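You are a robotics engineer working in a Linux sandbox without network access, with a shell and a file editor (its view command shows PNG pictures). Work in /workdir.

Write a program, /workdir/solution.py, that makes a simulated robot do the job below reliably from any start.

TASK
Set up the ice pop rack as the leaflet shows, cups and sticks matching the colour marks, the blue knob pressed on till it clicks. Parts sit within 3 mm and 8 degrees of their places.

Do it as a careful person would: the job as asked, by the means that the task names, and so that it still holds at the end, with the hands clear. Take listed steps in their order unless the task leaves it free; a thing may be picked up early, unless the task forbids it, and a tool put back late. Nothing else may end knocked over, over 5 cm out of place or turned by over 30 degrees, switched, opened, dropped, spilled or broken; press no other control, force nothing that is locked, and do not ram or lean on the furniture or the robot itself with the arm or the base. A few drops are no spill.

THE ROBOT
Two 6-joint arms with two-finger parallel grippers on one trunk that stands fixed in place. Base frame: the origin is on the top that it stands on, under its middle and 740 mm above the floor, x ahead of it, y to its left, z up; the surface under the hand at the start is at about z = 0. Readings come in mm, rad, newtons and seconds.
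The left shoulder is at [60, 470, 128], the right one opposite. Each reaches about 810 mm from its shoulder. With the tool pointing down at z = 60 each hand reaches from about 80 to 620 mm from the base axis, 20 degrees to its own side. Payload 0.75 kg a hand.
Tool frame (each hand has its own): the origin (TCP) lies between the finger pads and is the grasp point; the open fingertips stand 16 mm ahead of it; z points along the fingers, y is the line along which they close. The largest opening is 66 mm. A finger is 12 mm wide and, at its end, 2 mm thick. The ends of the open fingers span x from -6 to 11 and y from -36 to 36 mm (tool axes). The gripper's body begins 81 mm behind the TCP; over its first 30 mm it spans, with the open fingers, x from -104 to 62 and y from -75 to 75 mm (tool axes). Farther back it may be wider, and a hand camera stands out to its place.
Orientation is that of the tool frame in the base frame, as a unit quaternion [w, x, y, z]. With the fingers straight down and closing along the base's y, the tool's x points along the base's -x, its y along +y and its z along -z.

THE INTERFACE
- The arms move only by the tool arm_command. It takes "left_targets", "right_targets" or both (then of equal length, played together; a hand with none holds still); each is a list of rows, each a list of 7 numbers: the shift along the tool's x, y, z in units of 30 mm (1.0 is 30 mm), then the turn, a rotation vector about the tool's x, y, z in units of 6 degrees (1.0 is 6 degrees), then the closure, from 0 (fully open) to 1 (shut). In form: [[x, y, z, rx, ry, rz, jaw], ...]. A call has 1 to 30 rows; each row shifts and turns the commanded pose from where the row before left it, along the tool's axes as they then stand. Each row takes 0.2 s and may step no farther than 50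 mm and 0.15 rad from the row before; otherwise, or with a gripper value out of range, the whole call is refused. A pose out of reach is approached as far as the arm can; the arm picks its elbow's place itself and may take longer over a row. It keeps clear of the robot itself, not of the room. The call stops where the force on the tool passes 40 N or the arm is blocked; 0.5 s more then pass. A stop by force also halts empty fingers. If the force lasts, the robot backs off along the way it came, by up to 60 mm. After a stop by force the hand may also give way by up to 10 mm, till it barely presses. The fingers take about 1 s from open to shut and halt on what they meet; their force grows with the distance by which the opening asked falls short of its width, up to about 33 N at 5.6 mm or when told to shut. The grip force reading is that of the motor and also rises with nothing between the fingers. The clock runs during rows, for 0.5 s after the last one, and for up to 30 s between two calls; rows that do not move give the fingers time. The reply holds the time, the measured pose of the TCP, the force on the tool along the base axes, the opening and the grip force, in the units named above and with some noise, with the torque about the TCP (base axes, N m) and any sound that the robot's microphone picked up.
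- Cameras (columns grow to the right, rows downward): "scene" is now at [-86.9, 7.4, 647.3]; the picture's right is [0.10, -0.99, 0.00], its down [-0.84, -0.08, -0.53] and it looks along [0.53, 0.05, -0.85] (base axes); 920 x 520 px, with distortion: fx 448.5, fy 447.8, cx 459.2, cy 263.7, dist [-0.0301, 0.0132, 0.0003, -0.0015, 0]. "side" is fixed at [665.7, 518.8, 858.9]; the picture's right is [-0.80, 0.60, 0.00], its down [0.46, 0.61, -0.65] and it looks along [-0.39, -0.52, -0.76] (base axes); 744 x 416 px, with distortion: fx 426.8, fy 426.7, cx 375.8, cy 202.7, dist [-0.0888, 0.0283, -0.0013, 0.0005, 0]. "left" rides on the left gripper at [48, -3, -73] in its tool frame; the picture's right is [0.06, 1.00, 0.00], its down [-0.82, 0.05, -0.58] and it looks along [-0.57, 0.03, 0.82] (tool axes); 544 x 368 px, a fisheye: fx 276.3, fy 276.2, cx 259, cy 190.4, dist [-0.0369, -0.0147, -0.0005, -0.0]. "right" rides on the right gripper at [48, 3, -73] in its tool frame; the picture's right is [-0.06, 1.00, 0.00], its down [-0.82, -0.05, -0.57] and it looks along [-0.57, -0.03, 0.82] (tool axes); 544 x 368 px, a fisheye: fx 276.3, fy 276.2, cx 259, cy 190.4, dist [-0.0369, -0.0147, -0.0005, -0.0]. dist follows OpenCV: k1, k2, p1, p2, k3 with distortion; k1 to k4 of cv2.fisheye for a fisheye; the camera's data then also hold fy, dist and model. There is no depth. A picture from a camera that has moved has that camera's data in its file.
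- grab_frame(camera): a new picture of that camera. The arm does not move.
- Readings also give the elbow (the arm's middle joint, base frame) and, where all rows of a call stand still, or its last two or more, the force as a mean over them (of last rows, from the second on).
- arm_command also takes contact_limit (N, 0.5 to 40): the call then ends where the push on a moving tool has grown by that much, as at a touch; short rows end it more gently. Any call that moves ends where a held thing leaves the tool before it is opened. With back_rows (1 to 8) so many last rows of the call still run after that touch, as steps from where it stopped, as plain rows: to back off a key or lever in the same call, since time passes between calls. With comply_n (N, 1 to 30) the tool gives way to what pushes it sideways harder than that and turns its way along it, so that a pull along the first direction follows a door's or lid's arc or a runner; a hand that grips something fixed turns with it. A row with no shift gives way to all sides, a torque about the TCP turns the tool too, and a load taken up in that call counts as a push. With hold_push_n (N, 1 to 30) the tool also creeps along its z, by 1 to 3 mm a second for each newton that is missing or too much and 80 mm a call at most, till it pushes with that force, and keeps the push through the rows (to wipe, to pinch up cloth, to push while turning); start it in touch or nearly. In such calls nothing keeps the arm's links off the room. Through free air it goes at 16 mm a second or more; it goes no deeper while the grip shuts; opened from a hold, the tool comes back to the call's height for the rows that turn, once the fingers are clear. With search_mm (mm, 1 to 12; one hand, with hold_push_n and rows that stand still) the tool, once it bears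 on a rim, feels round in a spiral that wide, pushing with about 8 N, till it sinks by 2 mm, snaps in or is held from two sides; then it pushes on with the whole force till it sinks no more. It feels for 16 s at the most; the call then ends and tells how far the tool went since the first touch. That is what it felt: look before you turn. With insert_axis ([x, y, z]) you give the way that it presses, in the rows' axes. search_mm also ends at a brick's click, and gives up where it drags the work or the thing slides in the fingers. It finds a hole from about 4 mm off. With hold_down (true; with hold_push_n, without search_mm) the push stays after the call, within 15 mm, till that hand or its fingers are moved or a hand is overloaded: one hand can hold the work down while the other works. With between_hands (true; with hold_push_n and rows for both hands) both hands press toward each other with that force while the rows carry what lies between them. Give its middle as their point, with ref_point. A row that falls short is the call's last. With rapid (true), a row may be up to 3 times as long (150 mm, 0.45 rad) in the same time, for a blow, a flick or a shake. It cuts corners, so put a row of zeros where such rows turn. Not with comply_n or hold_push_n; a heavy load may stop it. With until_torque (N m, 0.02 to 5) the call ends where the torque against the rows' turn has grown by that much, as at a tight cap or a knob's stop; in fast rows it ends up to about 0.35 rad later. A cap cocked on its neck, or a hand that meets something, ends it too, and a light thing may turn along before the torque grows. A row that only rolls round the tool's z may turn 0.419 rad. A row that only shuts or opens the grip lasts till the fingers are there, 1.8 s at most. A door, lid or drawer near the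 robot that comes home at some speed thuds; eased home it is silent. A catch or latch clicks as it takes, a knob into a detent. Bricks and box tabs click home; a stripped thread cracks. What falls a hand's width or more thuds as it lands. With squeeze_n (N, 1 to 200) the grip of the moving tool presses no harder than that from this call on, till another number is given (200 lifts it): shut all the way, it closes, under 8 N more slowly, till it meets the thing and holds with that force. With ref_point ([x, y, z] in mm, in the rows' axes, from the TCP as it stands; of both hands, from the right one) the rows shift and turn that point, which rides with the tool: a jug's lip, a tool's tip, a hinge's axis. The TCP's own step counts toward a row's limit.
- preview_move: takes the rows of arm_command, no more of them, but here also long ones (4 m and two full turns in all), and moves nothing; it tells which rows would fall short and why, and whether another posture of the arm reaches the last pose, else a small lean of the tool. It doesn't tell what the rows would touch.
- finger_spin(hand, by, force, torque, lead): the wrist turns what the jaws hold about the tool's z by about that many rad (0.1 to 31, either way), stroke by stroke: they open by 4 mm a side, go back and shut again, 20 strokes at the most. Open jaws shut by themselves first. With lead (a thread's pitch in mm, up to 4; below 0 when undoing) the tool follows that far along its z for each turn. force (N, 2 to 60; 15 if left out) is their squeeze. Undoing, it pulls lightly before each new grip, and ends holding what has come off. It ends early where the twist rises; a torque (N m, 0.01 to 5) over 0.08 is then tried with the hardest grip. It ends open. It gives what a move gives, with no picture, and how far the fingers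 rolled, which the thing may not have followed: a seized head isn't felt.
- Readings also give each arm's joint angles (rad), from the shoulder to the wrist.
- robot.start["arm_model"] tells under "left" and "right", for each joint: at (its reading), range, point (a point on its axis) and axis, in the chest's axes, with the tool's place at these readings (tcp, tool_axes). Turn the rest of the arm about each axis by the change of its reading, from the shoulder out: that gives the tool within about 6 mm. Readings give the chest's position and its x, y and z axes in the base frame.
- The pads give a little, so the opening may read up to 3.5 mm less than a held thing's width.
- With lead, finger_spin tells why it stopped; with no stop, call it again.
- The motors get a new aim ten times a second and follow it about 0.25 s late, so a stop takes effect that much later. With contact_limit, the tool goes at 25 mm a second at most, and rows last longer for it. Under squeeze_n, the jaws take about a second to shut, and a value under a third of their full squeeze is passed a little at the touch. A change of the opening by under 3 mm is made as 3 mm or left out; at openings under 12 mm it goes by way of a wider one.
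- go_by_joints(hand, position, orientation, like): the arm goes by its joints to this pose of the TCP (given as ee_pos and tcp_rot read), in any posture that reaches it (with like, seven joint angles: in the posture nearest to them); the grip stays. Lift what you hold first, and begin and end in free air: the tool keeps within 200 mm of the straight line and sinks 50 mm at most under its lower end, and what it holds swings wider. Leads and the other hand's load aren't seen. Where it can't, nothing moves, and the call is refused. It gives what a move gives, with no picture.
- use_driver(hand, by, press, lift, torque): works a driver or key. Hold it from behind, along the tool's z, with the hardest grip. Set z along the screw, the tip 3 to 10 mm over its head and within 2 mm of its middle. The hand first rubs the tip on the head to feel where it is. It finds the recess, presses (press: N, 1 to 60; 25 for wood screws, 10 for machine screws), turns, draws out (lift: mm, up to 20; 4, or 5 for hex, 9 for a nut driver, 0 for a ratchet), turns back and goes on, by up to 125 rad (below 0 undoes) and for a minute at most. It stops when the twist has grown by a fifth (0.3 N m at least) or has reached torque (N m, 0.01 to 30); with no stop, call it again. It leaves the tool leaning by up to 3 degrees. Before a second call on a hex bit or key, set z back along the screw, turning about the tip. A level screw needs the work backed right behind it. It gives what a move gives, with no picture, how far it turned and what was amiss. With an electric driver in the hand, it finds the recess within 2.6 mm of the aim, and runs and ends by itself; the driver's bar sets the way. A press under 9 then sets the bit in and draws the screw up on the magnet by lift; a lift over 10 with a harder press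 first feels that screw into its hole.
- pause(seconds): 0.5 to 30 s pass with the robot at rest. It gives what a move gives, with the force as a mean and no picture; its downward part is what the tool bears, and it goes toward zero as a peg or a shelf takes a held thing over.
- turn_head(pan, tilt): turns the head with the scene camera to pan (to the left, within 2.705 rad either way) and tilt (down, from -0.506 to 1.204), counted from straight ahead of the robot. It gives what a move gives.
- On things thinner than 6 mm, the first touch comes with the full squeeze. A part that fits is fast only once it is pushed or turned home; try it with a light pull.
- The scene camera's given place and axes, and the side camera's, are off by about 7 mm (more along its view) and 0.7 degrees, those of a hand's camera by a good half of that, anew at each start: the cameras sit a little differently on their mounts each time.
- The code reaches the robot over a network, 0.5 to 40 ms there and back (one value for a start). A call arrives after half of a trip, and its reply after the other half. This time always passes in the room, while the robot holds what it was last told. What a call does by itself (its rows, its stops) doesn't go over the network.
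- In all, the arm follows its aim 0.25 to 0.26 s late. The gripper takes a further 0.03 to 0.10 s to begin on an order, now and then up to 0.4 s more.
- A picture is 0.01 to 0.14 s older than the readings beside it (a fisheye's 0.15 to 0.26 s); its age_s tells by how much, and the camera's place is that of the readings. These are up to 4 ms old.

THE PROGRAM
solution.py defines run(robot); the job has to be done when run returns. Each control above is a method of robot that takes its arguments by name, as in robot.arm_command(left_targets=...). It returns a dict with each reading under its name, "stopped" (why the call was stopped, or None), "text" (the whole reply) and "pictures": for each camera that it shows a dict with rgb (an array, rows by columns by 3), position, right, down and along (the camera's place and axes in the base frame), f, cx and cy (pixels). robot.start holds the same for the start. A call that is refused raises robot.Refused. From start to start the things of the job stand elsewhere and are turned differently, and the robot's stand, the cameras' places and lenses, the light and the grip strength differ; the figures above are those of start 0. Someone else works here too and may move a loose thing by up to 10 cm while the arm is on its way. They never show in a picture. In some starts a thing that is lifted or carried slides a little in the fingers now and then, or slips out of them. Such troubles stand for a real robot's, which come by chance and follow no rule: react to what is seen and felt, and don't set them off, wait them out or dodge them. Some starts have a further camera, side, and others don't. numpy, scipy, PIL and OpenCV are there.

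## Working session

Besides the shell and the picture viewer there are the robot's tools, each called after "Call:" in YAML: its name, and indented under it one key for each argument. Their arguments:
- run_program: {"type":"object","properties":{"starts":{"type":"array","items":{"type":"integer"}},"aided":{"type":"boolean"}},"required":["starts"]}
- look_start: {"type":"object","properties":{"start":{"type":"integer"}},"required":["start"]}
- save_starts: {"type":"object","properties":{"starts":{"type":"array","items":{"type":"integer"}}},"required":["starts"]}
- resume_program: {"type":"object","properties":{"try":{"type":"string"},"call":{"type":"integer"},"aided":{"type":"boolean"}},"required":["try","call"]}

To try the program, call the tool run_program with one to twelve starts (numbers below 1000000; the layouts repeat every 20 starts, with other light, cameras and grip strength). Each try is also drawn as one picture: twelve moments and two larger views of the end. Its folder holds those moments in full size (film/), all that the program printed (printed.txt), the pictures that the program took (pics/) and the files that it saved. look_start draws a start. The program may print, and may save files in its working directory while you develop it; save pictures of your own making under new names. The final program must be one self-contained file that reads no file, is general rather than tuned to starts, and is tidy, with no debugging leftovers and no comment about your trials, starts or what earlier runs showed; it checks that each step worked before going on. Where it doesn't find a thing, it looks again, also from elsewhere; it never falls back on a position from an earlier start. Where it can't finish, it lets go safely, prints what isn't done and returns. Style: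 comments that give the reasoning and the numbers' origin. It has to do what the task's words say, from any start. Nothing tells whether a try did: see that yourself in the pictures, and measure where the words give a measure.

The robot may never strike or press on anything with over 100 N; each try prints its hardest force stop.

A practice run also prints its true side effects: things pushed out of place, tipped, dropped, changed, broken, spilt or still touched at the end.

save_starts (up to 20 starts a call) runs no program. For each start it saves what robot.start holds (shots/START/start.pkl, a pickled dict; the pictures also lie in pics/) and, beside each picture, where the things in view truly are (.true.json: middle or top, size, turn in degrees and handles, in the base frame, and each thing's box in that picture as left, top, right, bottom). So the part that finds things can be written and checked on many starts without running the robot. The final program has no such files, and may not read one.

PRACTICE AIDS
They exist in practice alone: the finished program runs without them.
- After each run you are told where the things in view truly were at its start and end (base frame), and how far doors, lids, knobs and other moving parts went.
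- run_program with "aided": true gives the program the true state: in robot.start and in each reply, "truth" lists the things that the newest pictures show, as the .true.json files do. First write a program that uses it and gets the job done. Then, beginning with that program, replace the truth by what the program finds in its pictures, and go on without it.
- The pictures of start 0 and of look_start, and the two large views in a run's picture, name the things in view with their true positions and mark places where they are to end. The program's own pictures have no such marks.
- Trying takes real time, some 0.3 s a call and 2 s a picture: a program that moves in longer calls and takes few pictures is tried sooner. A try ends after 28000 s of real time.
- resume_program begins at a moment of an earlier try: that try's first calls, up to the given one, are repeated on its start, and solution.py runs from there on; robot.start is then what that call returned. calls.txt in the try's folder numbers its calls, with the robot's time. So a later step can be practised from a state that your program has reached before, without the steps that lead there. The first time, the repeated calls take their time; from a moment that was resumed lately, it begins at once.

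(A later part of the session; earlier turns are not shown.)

```bash
cd /workdir && ls -la . src dev && wc -l src/*
```

```text
.:
total 132
drwxr-xr-x  8 agent agent  4096 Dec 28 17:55 .
drwxr-xr-x 22 root  root   4096 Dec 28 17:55 ..
drwxr-xr-x  2 agent agent  4096 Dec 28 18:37 dev
drwxr-xr-x  2 agent agent  4096 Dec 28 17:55 pics
drwxr-xr-x  6 agent agent  4096 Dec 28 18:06 runs
drwxr-xr-x 22 agent agent  4096 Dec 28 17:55 shots
-rw-r--r--  1 agent agent 91420 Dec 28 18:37 solution.py
drwxr-xr-x  2 agent agent  4096 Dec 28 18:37 src
drwxr-xr-x  3 agent agent  4096 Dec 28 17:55 start0

dev:
total 248
drwxr-xr-x 2 agent agent   4096 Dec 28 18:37 .
drwxr-xr-x 8 agent agent   4096 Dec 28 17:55 ..
-rw-r--r-- 1 agent agent   2482 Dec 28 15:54 basic.py
-rw-r--r-- 1 agent agent    340 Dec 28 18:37 build.py
-rw-r--r-- 1 agent agent   2849 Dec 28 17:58 geo.py
-rw-r--r-- 1 agent agent   3165 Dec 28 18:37 hooks.py
-rw-r--r-- 1 agent agent   1172 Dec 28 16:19 kin0.py
-rw-r--r-- 1 agent agent   1549 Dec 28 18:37 lib.py
-rw-r--r-- 1 agent agent   2480 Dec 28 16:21 m1.py
-rw-r--r-- 1 agent agent   2093 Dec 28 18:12 m10.py
-rw-r--r-- 1 agent agent   1403 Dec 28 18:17 m11.py
-rw-r--r-- 1 agent agent   1328 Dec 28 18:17 m12.py
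-rw-r--r-- 1 agent agent   1091 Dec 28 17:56 m2.py
-rw-r--r-- 1 agent agent   2871 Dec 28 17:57 m3.py
-rw-r--r-- 1 agent agent   1504 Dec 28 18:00 m4.py
-rw-r--r-- 1 agent agent    379 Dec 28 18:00 m5.py
-rw-r--r-- 1 agent agent   2700 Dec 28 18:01 m6.py
-rw-r--r-- 1 agent agent   2730 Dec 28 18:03 m7.py
-rw-r--r-- 1 agent agent   1311 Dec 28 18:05 m8.py
-rw-r--r-- 1 agent agent    482 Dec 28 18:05 m9.py
-rw-r--r-- 1 agent agent 159684 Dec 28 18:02 obs3.pkl
-rw-r--r-- 1 agent agent   1958 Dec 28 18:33 t_plan.py
-rw-r--r-- 1 agent agent   2212 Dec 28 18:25 t_survey.py
-rw-r--r-- 1 agent agent   1100 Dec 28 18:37 util.py

src:
total 120
drwxr-xr-x 2 agent agent  4096 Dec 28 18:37 .
drwxr-xr-x 8 agent agent  4096 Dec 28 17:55 ..
-rw-r--r-- 1 agent agent   297 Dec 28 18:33 00_head.py
-rw-r--r-- 1 agent agent  1589 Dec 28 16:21 10_geometry.py
-rw-r--r-- 1 agent agent  5556 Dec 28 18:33 20_shapes.py
-rw-r--r-- 1 agent agent  4762 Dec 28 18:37 25_parts.py
-rw-r--r-- 1 agent agent  4817 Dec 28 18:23 27_body.py
-rw-r--r-- 1 agent agent  7017 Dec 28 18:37 30_view.py
-rw-r--r-- 1 agent agent  9979 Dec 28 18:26 40_fit.py
-rw-r--r-- 1 agent agent 13677 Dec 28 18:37 50_world.py
-rw-r--r-- 1 agent agent  7920 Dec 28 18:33 60_arm.py
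-rw-r--r-- 1 agent agent 11155 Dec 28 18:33 70_plan.py
-rw-r--r-- 1 agent agent 21486 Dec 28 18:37 80_job.py
   14 src/00_head.py
   78 src/10_geometry.py
  112 src/20_shapes.py
   83 src/25_parts.py
  100 src/27_body.py
  144 src/30_view.py
  178 src/40_fit.py
  234 src/50_world.py
  159 src/60_arm.py
  215 src/70_plan.py
  418 src/80_job.py
 1735 total
```

```bash
cd /workdir && cat src/00_head* src/10_geometry* src/20_shapes* src/25_parts*
```

```text
"""Set up the ice pop rack."""
import collections
import contextlib
import functools
import itertools
import re

import cv2
import numpy as np
from numpy.linalg import norm
from scipy.optimize import least_squares
from scipy.spatial import ConvexHull
from scipy.spatial.transform import Rotation

# ---------------------------------------------------------------- geometry
# Poses are 4 x 4 matrices, lengths mm, angles rad.

DEG = np.pi / 180
UP = np.array([0.0, 0.0, 1.0])


def rot_x(a):
    c, s = np.cos(a), np.sin(a)
    return np.array([[1, 0, 0], [0, c, -s], [0, s, c]])


def rot_y(a):
    c, s = np.cos(a), np.sin(a)
    return np.array([[c, 0, s], [0, 1, 0], [-s, 0, c]])


def rot_z(a):
    c, s = np.cos(a), np.sin(a)
    return np.array([[c, -s, 0], [s, c, 0], [0, 0, 1]])


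def pose(p=(0, 0, 0), R=None):
    T = np.eye(4)
    T[:3, 3] = p
    if R is not None:
        T[:3, :3] = R
    return T


def inv(T):
    return pose(-T[:3, :3].T @ T[:3, 3], T[:3, :3].T)


def apply(T, points):
    return np.asarray(points, float) @ T[:3, :3].T + T[:3, 3]


def shifted(T, by):
    return pose(T[:3, 3] + by, T[:3, :3])


def nudge(d):
    """The pose of a shift d[:3] with a rotation vector d[3:]."""
    return pose(d[:3], cv2.Rodrigues(np.array(d[3:6], float))[0])


def as_nudge(T):
    return np.r_[T[:3, 3], Rotation.from_matrix(T[:3, :3]).as_rotvec()]


def gap(A, B):
    """Distance and angle between two poses."""
    d = as_nudge(inv(A) @ B)
    return norm(d[:3]), norm(d[3:])


def between(A, B, share):
    return A @ nudge(share * as_nudge(inv(A) @ B))


def unit(v):
    v = np.asarray(v, float)
    return v / np.maximum(norm(v, axis=-1, keepdims=True), 1e-12)


def wrap(a, period=2 * np.pi):
    return (a + period / 2) % period - period / 2


def heading(v):
    return np.arctan2(v[1], v[0])


def tilt(T):
    return np.arccos(np.clip(T[2, 2], -1, 1))


# ---------------------------------------------------------------- shapes

def box(x0, x1, y0, y1, z0, z1):
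    return np.array(list(itertools.product((x0, x1), (y0, y1), (z0, z1))), float)


def taper(*levels):
    """Corners of stacked centred rectangles, each given as (z, size along x, size along y)."""
    return np.array([[i * a / 2, j * b / 2, z] for z, a, b in levels for i in (-1, 1) for j in (-1, 1)], float)


def turned(*levels, at=(0, 0), sides=32):
    """Corners of a turned body, each level given as (z, radius)."""
    a = np.arange(sides) * 2 * np.pi / sides
    return np.vstack([np.c_[at[0] + r * np.cos(a), at[1] + r * np.sin(a), np.full(sides, z)] for z, r in levels])


def pierced_plate(width, length, z0, z1, holes):
    """Boxes that make up a plate with a row of holes, each given as (y, size along x, size along y)."""
    boxes, y0 = [], -length / 2
    for y, a, b in sorted(holes):
        boxes += [box(-width / 2, width / 2, y0, y - b / 2, z0, z1),
                  box(-width / 2, -a / 2, y - b / 2, y + b / 2, z0, z1),
                  box(a / 2, width / 2, y - b / 2, y + b / 2, z0, z1)]
        y0 = y + b / 2
    return boxes + [box(-width / 2, width / 2, y0, length / 2, z0, z1)]


class Shape:
    """A union of convex pieces, with points along its edges to be matched with pictures."""

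    def __init__(self, pieces, spacing=4.0):
        self.pieces = pieces
        self.corners = np.vstack(pieces)
        hulls = [ConvexHull(p) for p in pieces]
        planes = [np.unique(h.equations.round(5), axis=0) for h in hulls]
        self.planes = np.vstack(planes)
        self.first = np.cumsum([0] + [len(p) for p in planes[:-1]])
        self.middle = (self.corners.min(0) + self.corners.max(0)) / 2
        self.half = self.corners.max(0) - self.middle
        self.radius = norm(self.corners - self.middle, axis=1).max()
        rows = []
        for k, hull in enumerate(hulls):
            for f, neighbours in enumerate(hull.neighbors):
                for opposite, g in enumerate(neighbours):
                    n1, n2 = hull.equations[f, :3], hull.equations[g, :3]
                    if f < g and n1 @ n2 < 0.9999:
                        a, b = hull.points[np.delete(hull.simplices[f], opposite)]
                        count = max(1, round(norm(b - a) / spacing))
                        rows += [np.r_[a + (b - a) * (i + 0.5) / count, (b - a) / count, n1, n2, k]
                                 for i in range(count)]
        rows = np.array(rows)
        # An edge that touches another piece is only a seam of the model.
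        others = self.piece_distances(rows[:, :3])
        others[np.arange(len(rows)), rows[:, 12].astype(int)] = np.inf
        self.piece_probes = [np.vstack([p, rows[rows[:, 12] == k][::3, :3]]) for k, p in enumerate(pieces)]
        self.rows = rows
        self.keep(others.min(1) > 0.02)
        self.probes = np.vstack([self.corners, self.points])

    def keep(self, chosen):
        self.rows = self.rows[chosen]
        self.points, self.steps, self.face1, self.face2 = (self.rows[:, i:i + 3] for i in (0, 3, 6, 9))
        self.sharp = (self.face1 * self.face2).sum(1) < 0.5

    def piece_distances(self, points):
        return np.maximum.reduceat(points @ self.planes[:, :3].T + self.planes[:, 3], self.first, axis=1)

    def distance(self, points):
        """A lower bound of each point's distance from the shape; negative inside."""
        return self.piece_distances(points).min(1)

    def ray_entry(self, eye, rays):
        """For each ray and piece, the multiple of the ray at which it enters; inf for a miss."""
        slope = rays @ self.planes[:, :3].T
        slope[np.abs(slope) < 1e-9] = 1e-9
        t = -(self.planes[:, :3] @ eye + self.planes[:, 3]) / slope
        enter = np.maximum.reduceat(np.where(slope < 0, t, 0), self.first, axis=1)
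        leave = np.minimum.reduceat(np.where(slope > 0, t, np.inf), self.first, axis=1)
        return np.where(enter < leave, enter, np.inf)

    def hides(self, eye, points):
        rays = points - eye
        return self.ray_entry(eye, rays).min(1) < 1 - 0.6 / norm(rays, axis=1)

    def edges_seen_from(self, eye):
        """Indices of the edge points that show from there, and which of them lie on an outline."""
        front1 = ((eye - self.points) * self.face1).sum(1) > 0
        front2 = ((eye - self.points) * self.face2).sum(1) > 0
        outline = front1 != front2
        index = np.flatnonzero(outline | (self.sharp & front1))
        index = index[~self.hides(eye, self.points[index] + 0.05 * (self.face1 + self.face2)[index])]
        return index, outline[index]


def clearance(bodies, others, enough=30.0):
    """The least distance between two lists of (shape, pose), up to `enough`; negative where they overlap.
    Convex pieces can only meet where an edge of one meets the other, so points along the edges tell."""
    least = enough
    middles = np.array([B[:3, :3] @ b.middle + B[:3, 3] for b, B in others]).reshape(-1, 3)
    radii = np.array([b.radius for b, _ in others])
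    for a, A in bodies:
        for k in np.flatnonzero(norm(middles - apply(A, a.middle), axis=1) < radii + a.radius + least):
            b, B = others[k]
            for one, two, T in ((a, b, inv(B) @ A), (b, a, inv(A) @ B)):
                points = apply(T, one.probes)
                points = points[(np.abs(points - two.middle) < two.half + max(least, 0)).all(1)]
                if len(points):
                    least = min(least, two.distance(points).min())
    return least


# ---------------------------------------------------------------- the things of the job
# All sizes were measured in close pictures. A thing's frame lies in the middle of its top, with z up,
# x across the rack (away from the robot) and y along it.

SLOTS = (108, 70, 32, -32, -70, -108)   # y of the rack's and the guide's slots, from the robot's left
DECK = 74.0                             # height of the rack's deck


class Kind:
    """A kind of thing. `shape` has the edges that pictures show, `hull` is the plainer body used for outlines
    and clearances. `lies` lists the ways it can come to rest as (turn from upright, how unlikely that is);
    `spins` is the number of turns about z that leave it the same."""

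    def __init__(self, name, pieces, hull=None, lies=((np.eye(3), 0),), spins=2, spacing=3.0):
        self.name, self.lies, self.spins = name, lies, spins
        self.shape = Shape(pieces, spacing)
        self.hull = Shape(hull or pieces, 2 * spacing)

    def alike(self, T):
        """All the poses in which the thing looks as it does in T."""
        return [T @ pose(R=rot_z(2 * np.pi * i / self.spins)) for i in range(self.spins)]

    def nearest(self, T, other):
        """T spun about its own z so as to match the other pose best."""
        turn = heading(T[:3, :3].T @ other[:3, 0])
        return T @ pose(R=rot_z(turn if self.spins > 2 else turn - wrap(turn, 2 * np.pi / self.spins)))

    def resting(self, R, xy, level=0.0):
        """The pose turned by R with the middle over xy and the lowest point on that level."""
        T = pose(R=R)
        return shifted(T, np.r_[xy - apply(T, self.hull.middle)[:2], level - apply(T, self.hull.corners)[:, 2].min()])


def rack_pieces(sides):
    return (pierced_plate(68.2, 291.6, -4.2, 0, [(y, 45.9, 26) for y in SLOTS])
            + [box(-44.2, 44.2, -169.1, 169.1, -DECK, 3 - DECK)]
            + [box(-33.4, 33.4, s * 142, s * 145.8, 3 - DECK, -4.2) for s in (-1, 1)]
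            + [turned((0, 4), (top - 5, 4), (top, 2.2), at=(0, y), sides=sides)
               for y, top in ((0, 32), (134, 27.6), (-134, 27.6))]
            + [box(-34.7, -34.1, y - 14, y + 14, -14.2, 0) for y in SLOTS])


def rest_pieces(length, height, holes):
    return (pierced_plate(64.5, length, -6, 0, holes)
            + [box(-37.5, 37.5, s * length / 2, s * (length / 2 - 10), -height, -6) for s in (-1, 1)])


def knob_pieces(sides):
    return [turned((0, 13), (-11.4, 13), sides=sides), turned((-11.4, 8.4), (-26, 8.4), sides=sides)]


CUP_BODY = taper((-12, 43, 23.5), (-74, 37, 17))
STICK_BLADE = taper((-28, 10.8, 3.3), (-78, 10.8, 3.3), (-84, 4.7, 3.3))
# A lying cup rests on its flange and foot at 83 degrees, a lying knob on its cap and stem at 72.
CUP = Kind("cup", pierced_plate(52, 32, -12, 0, [(0, 39.5, 19)]) + [CUP_BODY],
           [box(-26, 26, -16, 16, -12, 0), CUP_BODY],
           [(np.eye(3), 0), (rot_x(83 * DEG), 1), (rot_y(83 * DEG), 1), (rot_x(np.pi), 2),
            (rot_x(25 * DEG), 2), (rot_y(25 * DEG), 2)], spacing=2.0)
STICK = Kind("stick", [taper((0, 21, 9), (-1.5, 24, 12), (-26.5, 24, 12), (-28, 21, 9)), STICK_BLADE],
             [box(-12, 12, -6, 6, -28, 0), STICK_BLADE],
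             [(rot_x(90 * DEG), 1), (rot_y(90 * DEG), 1.5), (rot_x(60 * DEG), 2.5), (rot_x(115 * DEG), 2.5)],
             spacing=1.5)
KNOB = Kind("knob", knob_pieces(32), knob_pieces(12), [(np.eye(3), 0), (rot_x(72 * DEG), 1), (rot_x(np.pi), 1)],
            spins=16, spacing=1.5)
GUIDE = Kind("guide", pierced_plate(56, 292, -8, 0, [(y, 12.3, 4.4) for y in SLOTS] + [(y, 9, 9) for y in (-134, 0, 134)]),
             [box(-28, 28, -146, 146, -8, 0)])
RACK = Kind("rack", rack_pieces(32), rack_pieces(8), spins=1)
MARK = Kind("mark", [box(-35, -34.1, -14, 14, -14.2, 0)])
CUP_REST = Kind("cup rest", rest_pieces(188, 66, [(y, 47, 27) for y in (-62, 0, 62)]))
STICK_REST = Kind("stick rest", rest_pieces(168, 62, []))
BATTENS = Kind("battens", [box(-36, 36, -95, 95, -14, 0)])
# The leaflet is an A3 board that leans back by 30 degrees on a prop; its frame lies in the middle of its foot.
BOARD = [(x + d, y, z) for x, z in ((0, 0), (148, 257)) for y in (-210, 210) for d in (0, 0.5)]
LEAFLET = Kind("leaflet", [np.array(BOARD)], [np.array(BOARD + [(200, -210, 0), (200, 210, 0)])], spins=1, spacing=8.0)

# The places that take a part upright: {holder: [(part, y, height of the part's top over the holder's)]}.
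SOCKETS = {RACK: [(CUP, y, 12) for y in SLOTS] + [(GUIDE, 0, 20)],
           GUIDE: [(STICK, y, 28) for y in SLOTS] + [(KNOB, 0, 26)],
           CUP_REST: [(CUP, y, 12) for y in (-62, 0, 62)],
           STICK_REST: [(STICK, y, 28) for y in (-52, 0, 52)]}
ENTRY = {CUP: 62, STICK: 56, KNOB: 12, GUIDE: 20}   # how far over its seat a part begins to go in
```

```bash
cd /workdir && cat src/27_body* src/30_view* src/40_fit*
```

```text
# ---------------------------------------------------------------- the robot's body
# An arm is worked with six angles: waist, shoulder, elbow, forearm roll, wrist pitch and wrist roll.
# Its lengths and limits are those of robot.start["arm_model"]; the outer sizes were measured in pictures.

SIDES = {"left": 1, "right": -1}
UPPER_ARM, FOREARM, HAND = np.array([60.0, 0.0, 300.0]), 300.0, 199.7
LOWEST = np.array([-2.9, -1.7, 0.3, -2.6, 0.25, -3.0])   # a little inside the stops, and off the straight
HIGHEST = np.array([2.9, 1.17, 2.95, 2.6, 2.15, 3.0])    # elbow and wrist, where the arm loses a direction
WIDEST = 66.0
PAD = np.array([3.9, 0.0, 15.4])                         # the middle of the fingertips in the tool's frame


def shoulder(hand):
    return np.array([60.0, 470.0 * SIDES[hand], 128.0])


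def links(hand, q):
    """Poses of the waist, the upper arm, the forearm and the tool."""
    waist = pose(shoulder(hand), rot_z(q[0]))
    upper = waist @ pose(R=rot_y(q[1]))
    fore = upper @ pose(UPPER_ARM, rot_y(q[2]) @ rot_z(q[3]))
    return waist, upper, fore, fore @ pose((0, 0, FOREARM), rot_y(q[4]) @ rot_z(q[5])) @ pose((0, 0, HAND))


def tool_at(hand, q):
    return links(hand, q)[3]


def joints_for(hand, T):
    """The elbow-up angles that put the tool at T; out of reach, the elbow comes out straight."""
    wrist = T[:3, 3] - HAND * T[:3, 2] - shoulder(hand)
    length, bend = norm(UPPER_ARM), np.arctan2(UPPER_ARM[0], UPPER_ARM[2])
    elbow = np.arccos(np.clip((wrist @ wrist - length ** 2 - FOREARM ** 2) / (2 * length * FOREARM), -1, 1))
    lean = np.arctan2(norm(wrist[:2]), wrist[2]) - np.arctan2(FOREARM * np.sin(elbow), length + FOREARM * np.cos(elbow))
    M = (rot_z(heading(wrist)) @ rot_y(lean + elbow)).T @ T[:3, :3]
    return np.array([heading(wrist), lean - bend, elbow + bend,
                     np.arctan2(M[1, 2], M[0, 2]), np.arccos(np.clip(M[2, 2], -1, 1)), np.arctan2(M[2, 1], -M[2, 0])])


def joints_read(hand, reading):
    turn = Rotation.from_quat(np.roll(reading[hand + "_tcp_rot"], -1))
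    return joints_for(hand, pose(reading[hand + "_ee_pos"], turn.as_matrix()))


def leeway(q):
    """The angle left to the nearest joint limit."""
    return min((q - LOWEST).min(), (HIGHEST - q).min())


def finger(side, opening=0.0, pad=0.0):
    """A finger in the tool's frame. The fingers toe in: their tips meet first."""
    levels = ((15.4 + pad, (-1.1 - pad, 8.9 + pad), (-pad, 1.4 + pad)),
              (-40.0, (-21.2 - pad, 19.5 + pad), (5.5 - pad, 26.7 + pad)))
    return np.array([(x, side * (y + opening / 2), z) for z, xs, ys in levels for x in xs for y in ys])


def finger_root(side, opening):
    levels = ((-38, (-22, 21), (4.5, 28)), (-50, (-27, 33), (5, 33)), (-72, (-30, 35), (7, 40)))
    return np.array([(x, side * (y + opening / 2), z) for z, xs, ys in levels for x in xs for y in ys])


@functools.cache
def fingers(opening, pad=0.0):
    return Shape([finger(s, opening, pad) for s in (-1, 1)] + [finger_root(s, opening) for s in (-1, 1)], 5)


def finger_blade(side):
    """A shut finger with only those edges that the real one has."""
    shape = Shape([finger(side)], 3)
    shape.keep(shape.points[:, 2] > -38)
    return shape


FINGER_BLADES = {s: finger_blade(s) for s in (-1, 1)}
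# The rail, the motor and wrist, the unused camera on its bracket, and the hand camera; each 4 mm too big.
PALM = Shape([box(-36, 29, -79, 79, -115, -72), box(-42, 42, -44, 44, -235, -111),
              box(-108, -30, -26, 26, -135, -74), box(25, 66, -12, 12, -100, -62)], 12)
WAIST_BODY = Shape([box(-45, 45, -62, 62, -50, 40)], 20)
UPPER_BODY = Shape([box(-28, 28, -45, 45, 0, 270), box(-28, 90, -45, 45, 255, 335)], 20)
FOREARM_BODY = Shape([box(-30, 30, -45, 45, -25, 325)], 20)
# The arms' feet with their supply boxes, and the head's pole, which leans back.
STAND = Shape([p for y in (-470, 470) for p in (turned((0, 112), (22, 112), at=(60, y), sides=8),
                                               turned((22, 78), (85, 66), at=(60, y), sides=8),
                                               box(-170, -20, y - 60, y + 60, 0, 65))]
              + [turned((0, 54), (25, 54), (70, 40), sides=12),
                 np.vstack([box(-28, 28, -24, 24, 50, 51), box(-135, -100, -18, 18, 500, 501)])], 12)


def camera_mount(hand):
    """The hand camera's nominal pose in the tool's frame, as the task gives it."""
    s = SIDES[hand]
    return pose([47.8, -2.85 * s, -73.3], Rotation.from_euler("xyz", [-35.05, 0, 90 - 3.45 * s], degrees=True).as_matrix())


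def arm_bodies(hand, q, opening):
    """The arm as (shape, pose) pairs, from the fingers inward."""
    waist, upper, fore, tool = links(hand, q)
    return [(fingers(round(opening)), tool), (PALM, tool), (FOREARM_BODY, fore), (UPPER_BODY, upper), (WAIST_BODY, waist)]


# ---------------------------------------------------------------- pictures

# Colours as log(red / green), log(blue / green), sampled in light and shade from white-balanced pictures.
COLOURS = {"table": [(-0.47, -0.06), (-0.7, -0.05), (-0.38, -0.24)],
           "pale": [(-0.14, -0.05), (-0.03, -0.1)],
           "wood": [(0.14, -0.47), (0.25, -0.52), (0.08, -0.33)],
           "red": [(0.45, -0.08), (0.7, -0.3), (0.9, -0.13), (1.6, -0.15)],
           "yellow": [(0.03, -0.8), (0.1, -1.3), (0.15, -2.2)],
           "green": [(-0.62, -0.48), (-0.9, -0.73), (-1.3, -1.0), (-0.5, -0.9), (-0.6, -1.4)],
           "blue": [(-0.5, 0.35), (-0.9, 0.7)]}
POP_COLOURS = ("red", "yellow", "green")


def colour_tables():
    """Each colour's share of a pixel, on a grid of the two logarithms from -2.56 to 2.56 in steps of 0.04."""
    grid = np.stack(np.meshgrid(*2 * [np.arange(-64, 64) * 0.04], indexing="ij"), -1)
    near = np.array([np.exp(-norm(grid[:, :, None] - samples, axis=-1).min(-1) / 0.05) for samples in COLOURS.values()])
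    return dict(zip(COLOURS, (near / near.sum(0)).astype(np.float32)))


COLOUR_TABLES = colour_tables()


class View:
    """One picture, its lens, and the pose of its camera (x right, y down, z ahead).
    `covers` lists the robot's own bodies, which may hide things."""

    def __init__(self, picture, covers=()):
        self.picture, self.covers = picture, list(covers)
        self.rgb = np.ascontiguousarray(picture["rgb"])
        self.height, self.width = self.rgb.shape[:2]
        self.focal = np.array([picture["f"], picture.get("fy", picture["f"])], float)
        self.centre = np.array([picture["cx"], picture["cy"]], float)
        self.dist = np.array(picture.get("dist", np.zeros(5)), float)
        self.fisheye = picture.get("model") == "fisheye"
        axes = np.column_stack([picture[k] for k in ("right", "down", "along")])
        self.T = pose(picture["position"], Rotation.from_matrix(axes).as_matrix())
        self.tone = cv2.GaussianBlur(self.rgb.astype(np.float32), (0, 0), 0.6)
        v, u = np.indices((self.height, self.width))
        # A fisheye's picture is black from 285 pixels off its centre on.
        self.clear = np.hypot(u - self.centre[0], v - self.centre[1]) < (278 if self.fisheye else np.inf)
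        # The blue-green table fills much of each picture and serves as the white balance.
        r, g, b = cv2.split(self.tone + 2)
        cast = [1.15, 1, 0.92]
        for _ in range(2):
            red, blue = r / g / cast[0], b / g / cast[2]
            self.table = (red < 0.75) & (red > 0.45) & (blue > 0.85) & (blue < 1.2) & (g > 40)
            if self.table.mean() > 0.03:
                cast = [np.median((r / g)[self.table]) / 0.62, 1, np.median((b / g)[self.table]) / 0.95]
        balanced = self.tone / np.float32(cast)
        balanced[(np.minimum(r, g) > 235) & (b < 0.8 * g)] = (250, 240, 80)   # yellow that is burnt out
        logs = np.log(balanced + 6)
        self.hue = tuple(np.clip((logs[..., c] - logs[..., 1]) / 0.04 + 64.5, 0, 127).astype(np.uint8) for c in (0, 2))
        self.paints = {}

    def robot(self):
        return grown(self.silhouette(self.covers), 1)

    def ground(self):
        """For every fourth pixel, the point at the table's level that it looks at."""
        pixels = np.stack(np.meshgrid(np.arange(1.5, self.width, 4), np.arange(1.5, self.height, 4)), -1)
        return self.on_level(pixels, 0).reshape(*pixels.shape[:2], 3)

    def paint(self, colour):
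        """How much each pixel has of a colour, from 0 to 1."""
        if colour not in self.paints:
            light = np.clip(self.tone.max(2) / 35 - 1.3, 0, 1)   # the robot is grey too, but dark
            share = 1 - light if colour == "dark" else COLOUR_TABLES[colour][self.hue]
            self.paints[colour] = share * self.clear * (light if colour == "pale" else 1)
        return self.paints[colour]

    def lens(self, points):
        """Pixels of points in the camera's frame."""
        x, y, z = np.moveaxis(points, -1, 0)
        k = self.dist
        if self.fisheye:
            r = np.hypot(x, y) + 1e-9
            a = np.minimum(np.arctan2(r, z), 1.5)
            s = a * a
            scale = a * (1 + s * (k[0] + s * (k[1] + s * (k[2] + s * k[3])))) / r
            flat = [x * scale, y * scale]
        else:
            x, y = x / np.maximum(z, 1e-3), y / np.maximum(z, 1e-3)
            s = np.minimum(x * x + y * y, 4)
            scale = 1 + s * (k[0] + s * (k[1] + s * k[4]))
            flat = [x * scale + 2 * k[2] * x * y + k[3] * (s + 2 * x * x),
                    y * scale + 2 * k[3] * x * y + k[2] * (s + 2 * y * y)]
        return np.stack(flat, -1) * self.focal + self.centre

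    def pixels(self, points):
        return self.lens(apply(inv(self.T), points))

    def rays(self, pixels):
        """Unit directions in the base frame."""
        flat = (np.asarray(pixels, float).reshape(-1, 2) - self.centre) / self.focal
        k = self.dist
        if self.fisheye:
            r = a = norm(flat, axis=1) + 1e-9
            for _ in range(8):
                s = a * a
                a = r / (1 + s * (k[0] + s * (k[1] + s * (k[2] + s * k[3]))))
            own = np.c_[flat * (np.sin(a) / r)[:, None], np.cos(a)]
        else:
            own = unit(np.c_[cv2.undistortPoints(flat[:, None], np.eye(3), k)[:, 0], np.ones(len(flat))])
        return own @ self.T[:3, :3].T

    def on_level(self, pixels, z):
        rays = self.rays(pixels)
        return self.T[:3, 3] + rays * ((z - self.T[2, 3]) / np.minimum(rays[:, 2:], -1e-3))

    def scale(self, point):
        """Pixels to a mm at a point."""
        own = apply(inv(self.T), point)
        return self.focal[0] / max(norm(own) if self.fisheye else own[2], 20)

    def silhouette(self, bodies):
        """A mask of the pixels that a list of (shape, pose) takes up."""
        mask = np.zeros((self.height, self.width), np.uint8)
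        for shape, T in bodies:
            for points in shape.piece_probes:
                own = apply(inv(self.T) @ T, points)
                own = own[own[:, 2] > 0.3 * norm(own, axis=1)]
                if len(own) > 2:
                    cv2.fillConvexPoly(mask, cv2.convexHull((self.lens(own) * 4).astype(np.int32)), 1, shift=2)
        return mask

    def shows(self, pixels, margin=2):
        u, v = np.moveaxis(pixels, -1, 0)
        inside = (u > margin) & (v > margin) & (u < self.width - 1 - margin) & (v < self.height - 1 - margin)
        return inside & self.clear[v.round().astype(int) * inside, u.round().astype(int) * inside]


def grown(mask, pixels):
    return cv2.dilate(mask.astype(np.uint8), np.ones((2 * pixels + 1,) * 2, np.uint8)) > 0


def sample(image, pixels):
    """Bilinear values of an image at an (n, m, 2) array of pixels."""
    pixels = pixels.astype(np.float32)
    return cv2.remap(image, pixels[..., 0], pixels[..., 1], cv2.INTER_LINEAR, borderMode=cv2.BORDER_REPLICATE)


# ---------------------------------------------------------------- fitting shapes to pictures

# A shape as a picture should show it: `seen` and the poses in `covers` are in the camera's frame.
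Sight = collections.namedtuple("Sight", "view shape seen covers colour")


def sight(view, shape, T, covers=(), colour=None, camera=None):
    """A sight from poses in the base frame. The covers stay put in the picture if another camera pose is tried."""
    back = inv(view.T)
    return Sight(view, shape, (back if camera is None else inv(camera)) @ T, [(s, back @ C) for s, C in covers], colour)


class Edges:
    """The edge points of a shape that a picture should show, and the picture's edges within `reach` pixels of each."""

    def __init__(self, sight, reach):
        view, shape, seen, covers, colour = sight
        index, outline = shape.edges_seen_from(inv(seen)[:3, 3])
        there = apply(seen, shape.points[index])
        keep = view.shows(view.lens(there), 4) & (there[:, 2] > 5)
        for other, T in covers:
            if keep.any():
                keep[keep] = ~other.hides(inv(T)[:3, 3], apply(inv(T), there[keep]))
        index, outline, there = index[keep], outline[keep], there[keep]
        self.view, self.points, self.outline = view, shape.points[index], outline
        self.start = view.lens(there)
        run = view.lens(there + shape.steps[index] @ seen[:3, :3].T) - self.start
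        outward = view.lens(there + 0.1 * (shape.face1 + shape.face2)[index] @ seen[:3, :3].T) - self.start
        along = unit(run)
        self.normal = along[:, ::-1] * [1, -1]
        self.normal *= np.where((self.normal * outward).sum(1) < 0, -1, 1)[:, None]
        # An edge's error is alike over a dozen pixels, so that many make one measurement.
        self.worth = np.minimum(norm(run, axis=1) / 12, 1)
        steps = np.arange(-reach - 2, reach + 2.1, 0.5)
        self.peak = self.offset = np.zeros((0, len(steps) - 8))
        if not len(index):
            return
        lines = self.start[:, None] + steps[:, None] * self.normal[:, None]
        profile = sum(sample(view.tone, lines + s * along[:, None]) for s in (-1.5, 0, 1.5)) / 3
        strength = norm(profile[:, 4:-2] - profile[:, 2:-4], axis=2)
        before, here, after = strength[:, :-2], strength[:, 1:-1], strength[:, 2:]
        is_peak = (here >= before) & (here > after) & view.shows(lines[:, 4:-4])
        self.offset = steps[4:-4] + is_peak * 0.25 * (after - before) / np.maximum(2 * here - before - after, 1e-6)
        # Grain and texture give slopes of 1 to 4 grey levels a pixel, the more the brighter it is.
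        faint = 2.5 + 0.025 * norm(profile[:, 4:-4], axis=2)
        self.peak = is_peak * here ** 2 / (here ** 2 + faint ** 2)
        if colour:
            # An outline lies where the colour ends. Colours wash out at grazing angles, so the rest still counts a little.
            share = sample(view.paint(colour), lines)
            inside, outside = share[:, :-8], share[:, 8:]
            self.peak *= 0.25 + 0.75 * np.where(outline[:, None], inside * (1 - 0.6 * outside), np.maximum(inside, outside))

    def moved(self, seen):
        return ((self.view.lens(apply(seen, self.points)) - self.start) * self.normal).sum(1)

    def choose(self, seen, spread):
        """For each point the likeliest picture edge, and how well it agrees (0 to 1)."""
        miss = self.offset - self.moved(seen)[:, None]
        belief = self.peak * np.exp(-0.5 * (miss / spread) ** 2)
        best = np.arange(len(miss)), belief.argmax(1)
        return self.offset[best], belief[best]

    def share(self, seen):
        return self.choose(seen, 1.0)[1] @ self.worth / (self.worth.sum() + 0.5)


Fit = collections.namedtuple("Fit", "x spread shares")


def fit(sights, spread, reaches=(8, 3), start=None):
    """Adjust numbers x till the edges of sights(x) lie on the pictures' edges. x is held to zero with the
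    covariance or standard deviations `spread`. Gives x, its covariance and each sight's share of found edges."""
    spread = np.array(spread, float)
    prior = np.linalg.inv(spread) if spread.ndim == 2 else np.diag(spread ** -2.0)
    x = np.zeros(len(prior)) if start is None else np.array(start, float)
    for reach in reaches:
        sets = [Edges(s, reach) for s in sights(x)]

        def moved(x):
            return np.concatenate([e.moved(s.seen) for e, s in zip(sets, sights(x))])

        J = np.column_stack([moved(x + d) / 1e-4 for d in 1e-4 * np.eye(len(x))])
        worth = np.concatenate([e.worth for e in sets]) / 0.5 ** 2   # an edge is good to half a pixel
        for blur in np.geomspace(reach / 2, max(reach / 6, 0.8), 5):
            goal, belief = (np.concatenate(c) for c in zip(*[e.choose(s.seen, blur) for e, s in zip(sets, sights(x))]))
            weighted = J.T * worth * belief
            information = weighted @ J + prior
            x += np.linalg.solve(information, weighted @ (goal - moved(x)) - prior @ x)
    return Fit(x, np.linalg.inv(information), [e.share(s.seen) for e, s in zip(sets, sights(x))])


def search_and_fit(sights, spread, draws=2500, tries=4):
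    """Like fit, for a start that may be far off: draw x by chance, and fit the draws that meet most edges."""
    spread = np.array(spread, float)
    rng = np.random.default_rng(0)
    xs = rng.multivariate_normal(np.zeros(len(spread)), spread if spread.ndim == 2 else np.diag(spread ** 2), draws)
    xs *= rng.uniform(0.3, 1.3, (draws, 1))
    score, zero = np.zeros(draws), np.zeros(len(spread))
    nearby = [sights(d) for d in 1e-4 * np.eye(len(spread))]
    for k, s in enumerate(sights(zero)):
        e = Edges(s, 1)
        some = rng.permutation(len(e.points))[:150]
        if len(some):
            there = apply(s.seen, e.points[some])
            J = np.array([apply(other[k].seen, e.points[some]) - there for other in nearby]) / 1e-4
            pixels = s.view.lens(there + np.tensordot(xs, J, 1))
            soft = cv2.GaussianBlur(s.view.tone, (0, 0), 1.5)
            slope = norm(sample(soft, pixels + e.normal[some]) - sample(soft, pixels - e.normal[some]), axis=2)
            met = slope / (slope + 8)
            if s.colour:
                met *= 0.3 + sample(s.view.paint(s.colour), pixels - 3 * e.normal[some])
            score += met @ e.worth[some] * len(e.points) / len(some)
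    starts = [zero, *xs[np.argsort(-score)[:tries]]]
    return max((fit(sights, spread, (10, 5, 3), x) for x in starts), key=lambda f: sum(f.shares))


def varied(T, d, about):
    """T shifted by d[:3] and turned by d[3:] round its own point `about`, both in the axes that T is given in."""
    centre = apply(T, about)
    return pose(centre) @ nudge(d) @ pose(-centre) @ T


# How a shape meets a colour. In pixels: `whole` is its area, `shown` the part that is not hidden, and `gain` the
# colour that it takes in less what it lacks or leaves just outside. `quality` (up to 1) leaves out the blurred border.
Match = collections.namedtuple("Match", "whole shown gain quality")


class Patch:
    """A square of a picture on a grid of up to 49 x 49 rays: where a colour shows, and how far off the known
    things are. Pixels that are not `free` belong to another thing of that colour and tell nothing."""

    def __init__(self, view, colour, free, centre, half, covers):
        self.view, self.eye = view, view.T[:3, 3]
        self.step = max(1.0, half / 24)
        self.size = 2 * int(half / self.step) + 1
        self.corner = centre - self.step * (self.size // 2)
        pixels = self.corner + self.step * np.stack(np.meshgrid(*2 * [np.arange(self.size)]), -1)
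        self.counts = view.shows(pixels) & (sample(free.astype(np.float32), pixels) > 0.5)
        self.paint = sample(view.paint(colour), pixels) * self.counts
        self.rays = view.rays(pixels)
        self.depth = np.full((self.size, self.size), np.inf)
        for shape, T in covers:
            self.depth = np.minimum(self.depth, self.depths(shape, T))

    def depths(self, shape, T):
        to_middle = apply(T, shape.middle) - self.eye
        near = norm(np.cross(self.rays, to_middle), axis=1) < shape.radius
        depths = np.full(len(self.rays), np.inf)
        if near.any():
            depths[near] = shape.ray_entry(apply(inv(T), self.eye), self.rays[near] @ T[:3, :3]).min(1)
        return depths.reshape(self.size, self.size)

    def match(self, shape, T):
        depths = self.depths(shape, T)
        shown = (depths < self.depth + 2) & self.counts
        whole = np.isfinite(depths)
        gain = (2 * self.paint[shown] - 1).sum() - self.paint[grown(shown, 2) & ~whole].sum()
        core = shown & ~grown(~whole | (depths > self.depth + 2), 1)
        rim = grown(shown, 3) & ~grown(whole, 1) & self.counts
        quality = self.paint[core].sum() / (core.sum() + 1) - self.paint[rim].sum() / (rim.sum() + 1)
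        return Match(*self.step ** 2 * np.array([whole.sum(), shown.sum(), gain]), quality)

    def slide(self, shape, T, reach):
        """Shift the shape on its level, by up to `reach` pixels, to where its outline takes in most colour.
        Gives the gain in pixels and the pose."""
        middle = apply(T, shape.middle)
        corners = ((self.view.pixels(apply(T, shape.corners)) - self.corner) / self.step * 4).astype(np.int32)
        outline = np.zeros((self.size, self.size), np.float32)
        for piece in np.split(corners, np.cumsum([len(p) for p in shape.pieces[:-1]])):
            cv2.fillConvexPoly(outline, cv2.convexHull(piece), 1, shift=2)
        value = self.paint - (1 - self.paint) * self.counts * (self.depth > norm(middle - self.eye))
        n = max(1, int(reach / self.step))
        gain = cv2.matchTemplate(np.pad(value.astype(np.float32), n), outline, cv2.TM_CCORR)
        by = np.array(cv2.minMaxLoc(gain)[3]) - n
        there = self.view.on_level(self.view.pixels(middle) + by * self.step, middle[2])[0]
        return gain.max() * self.step ** 2, shifted(T, there - middle)
```

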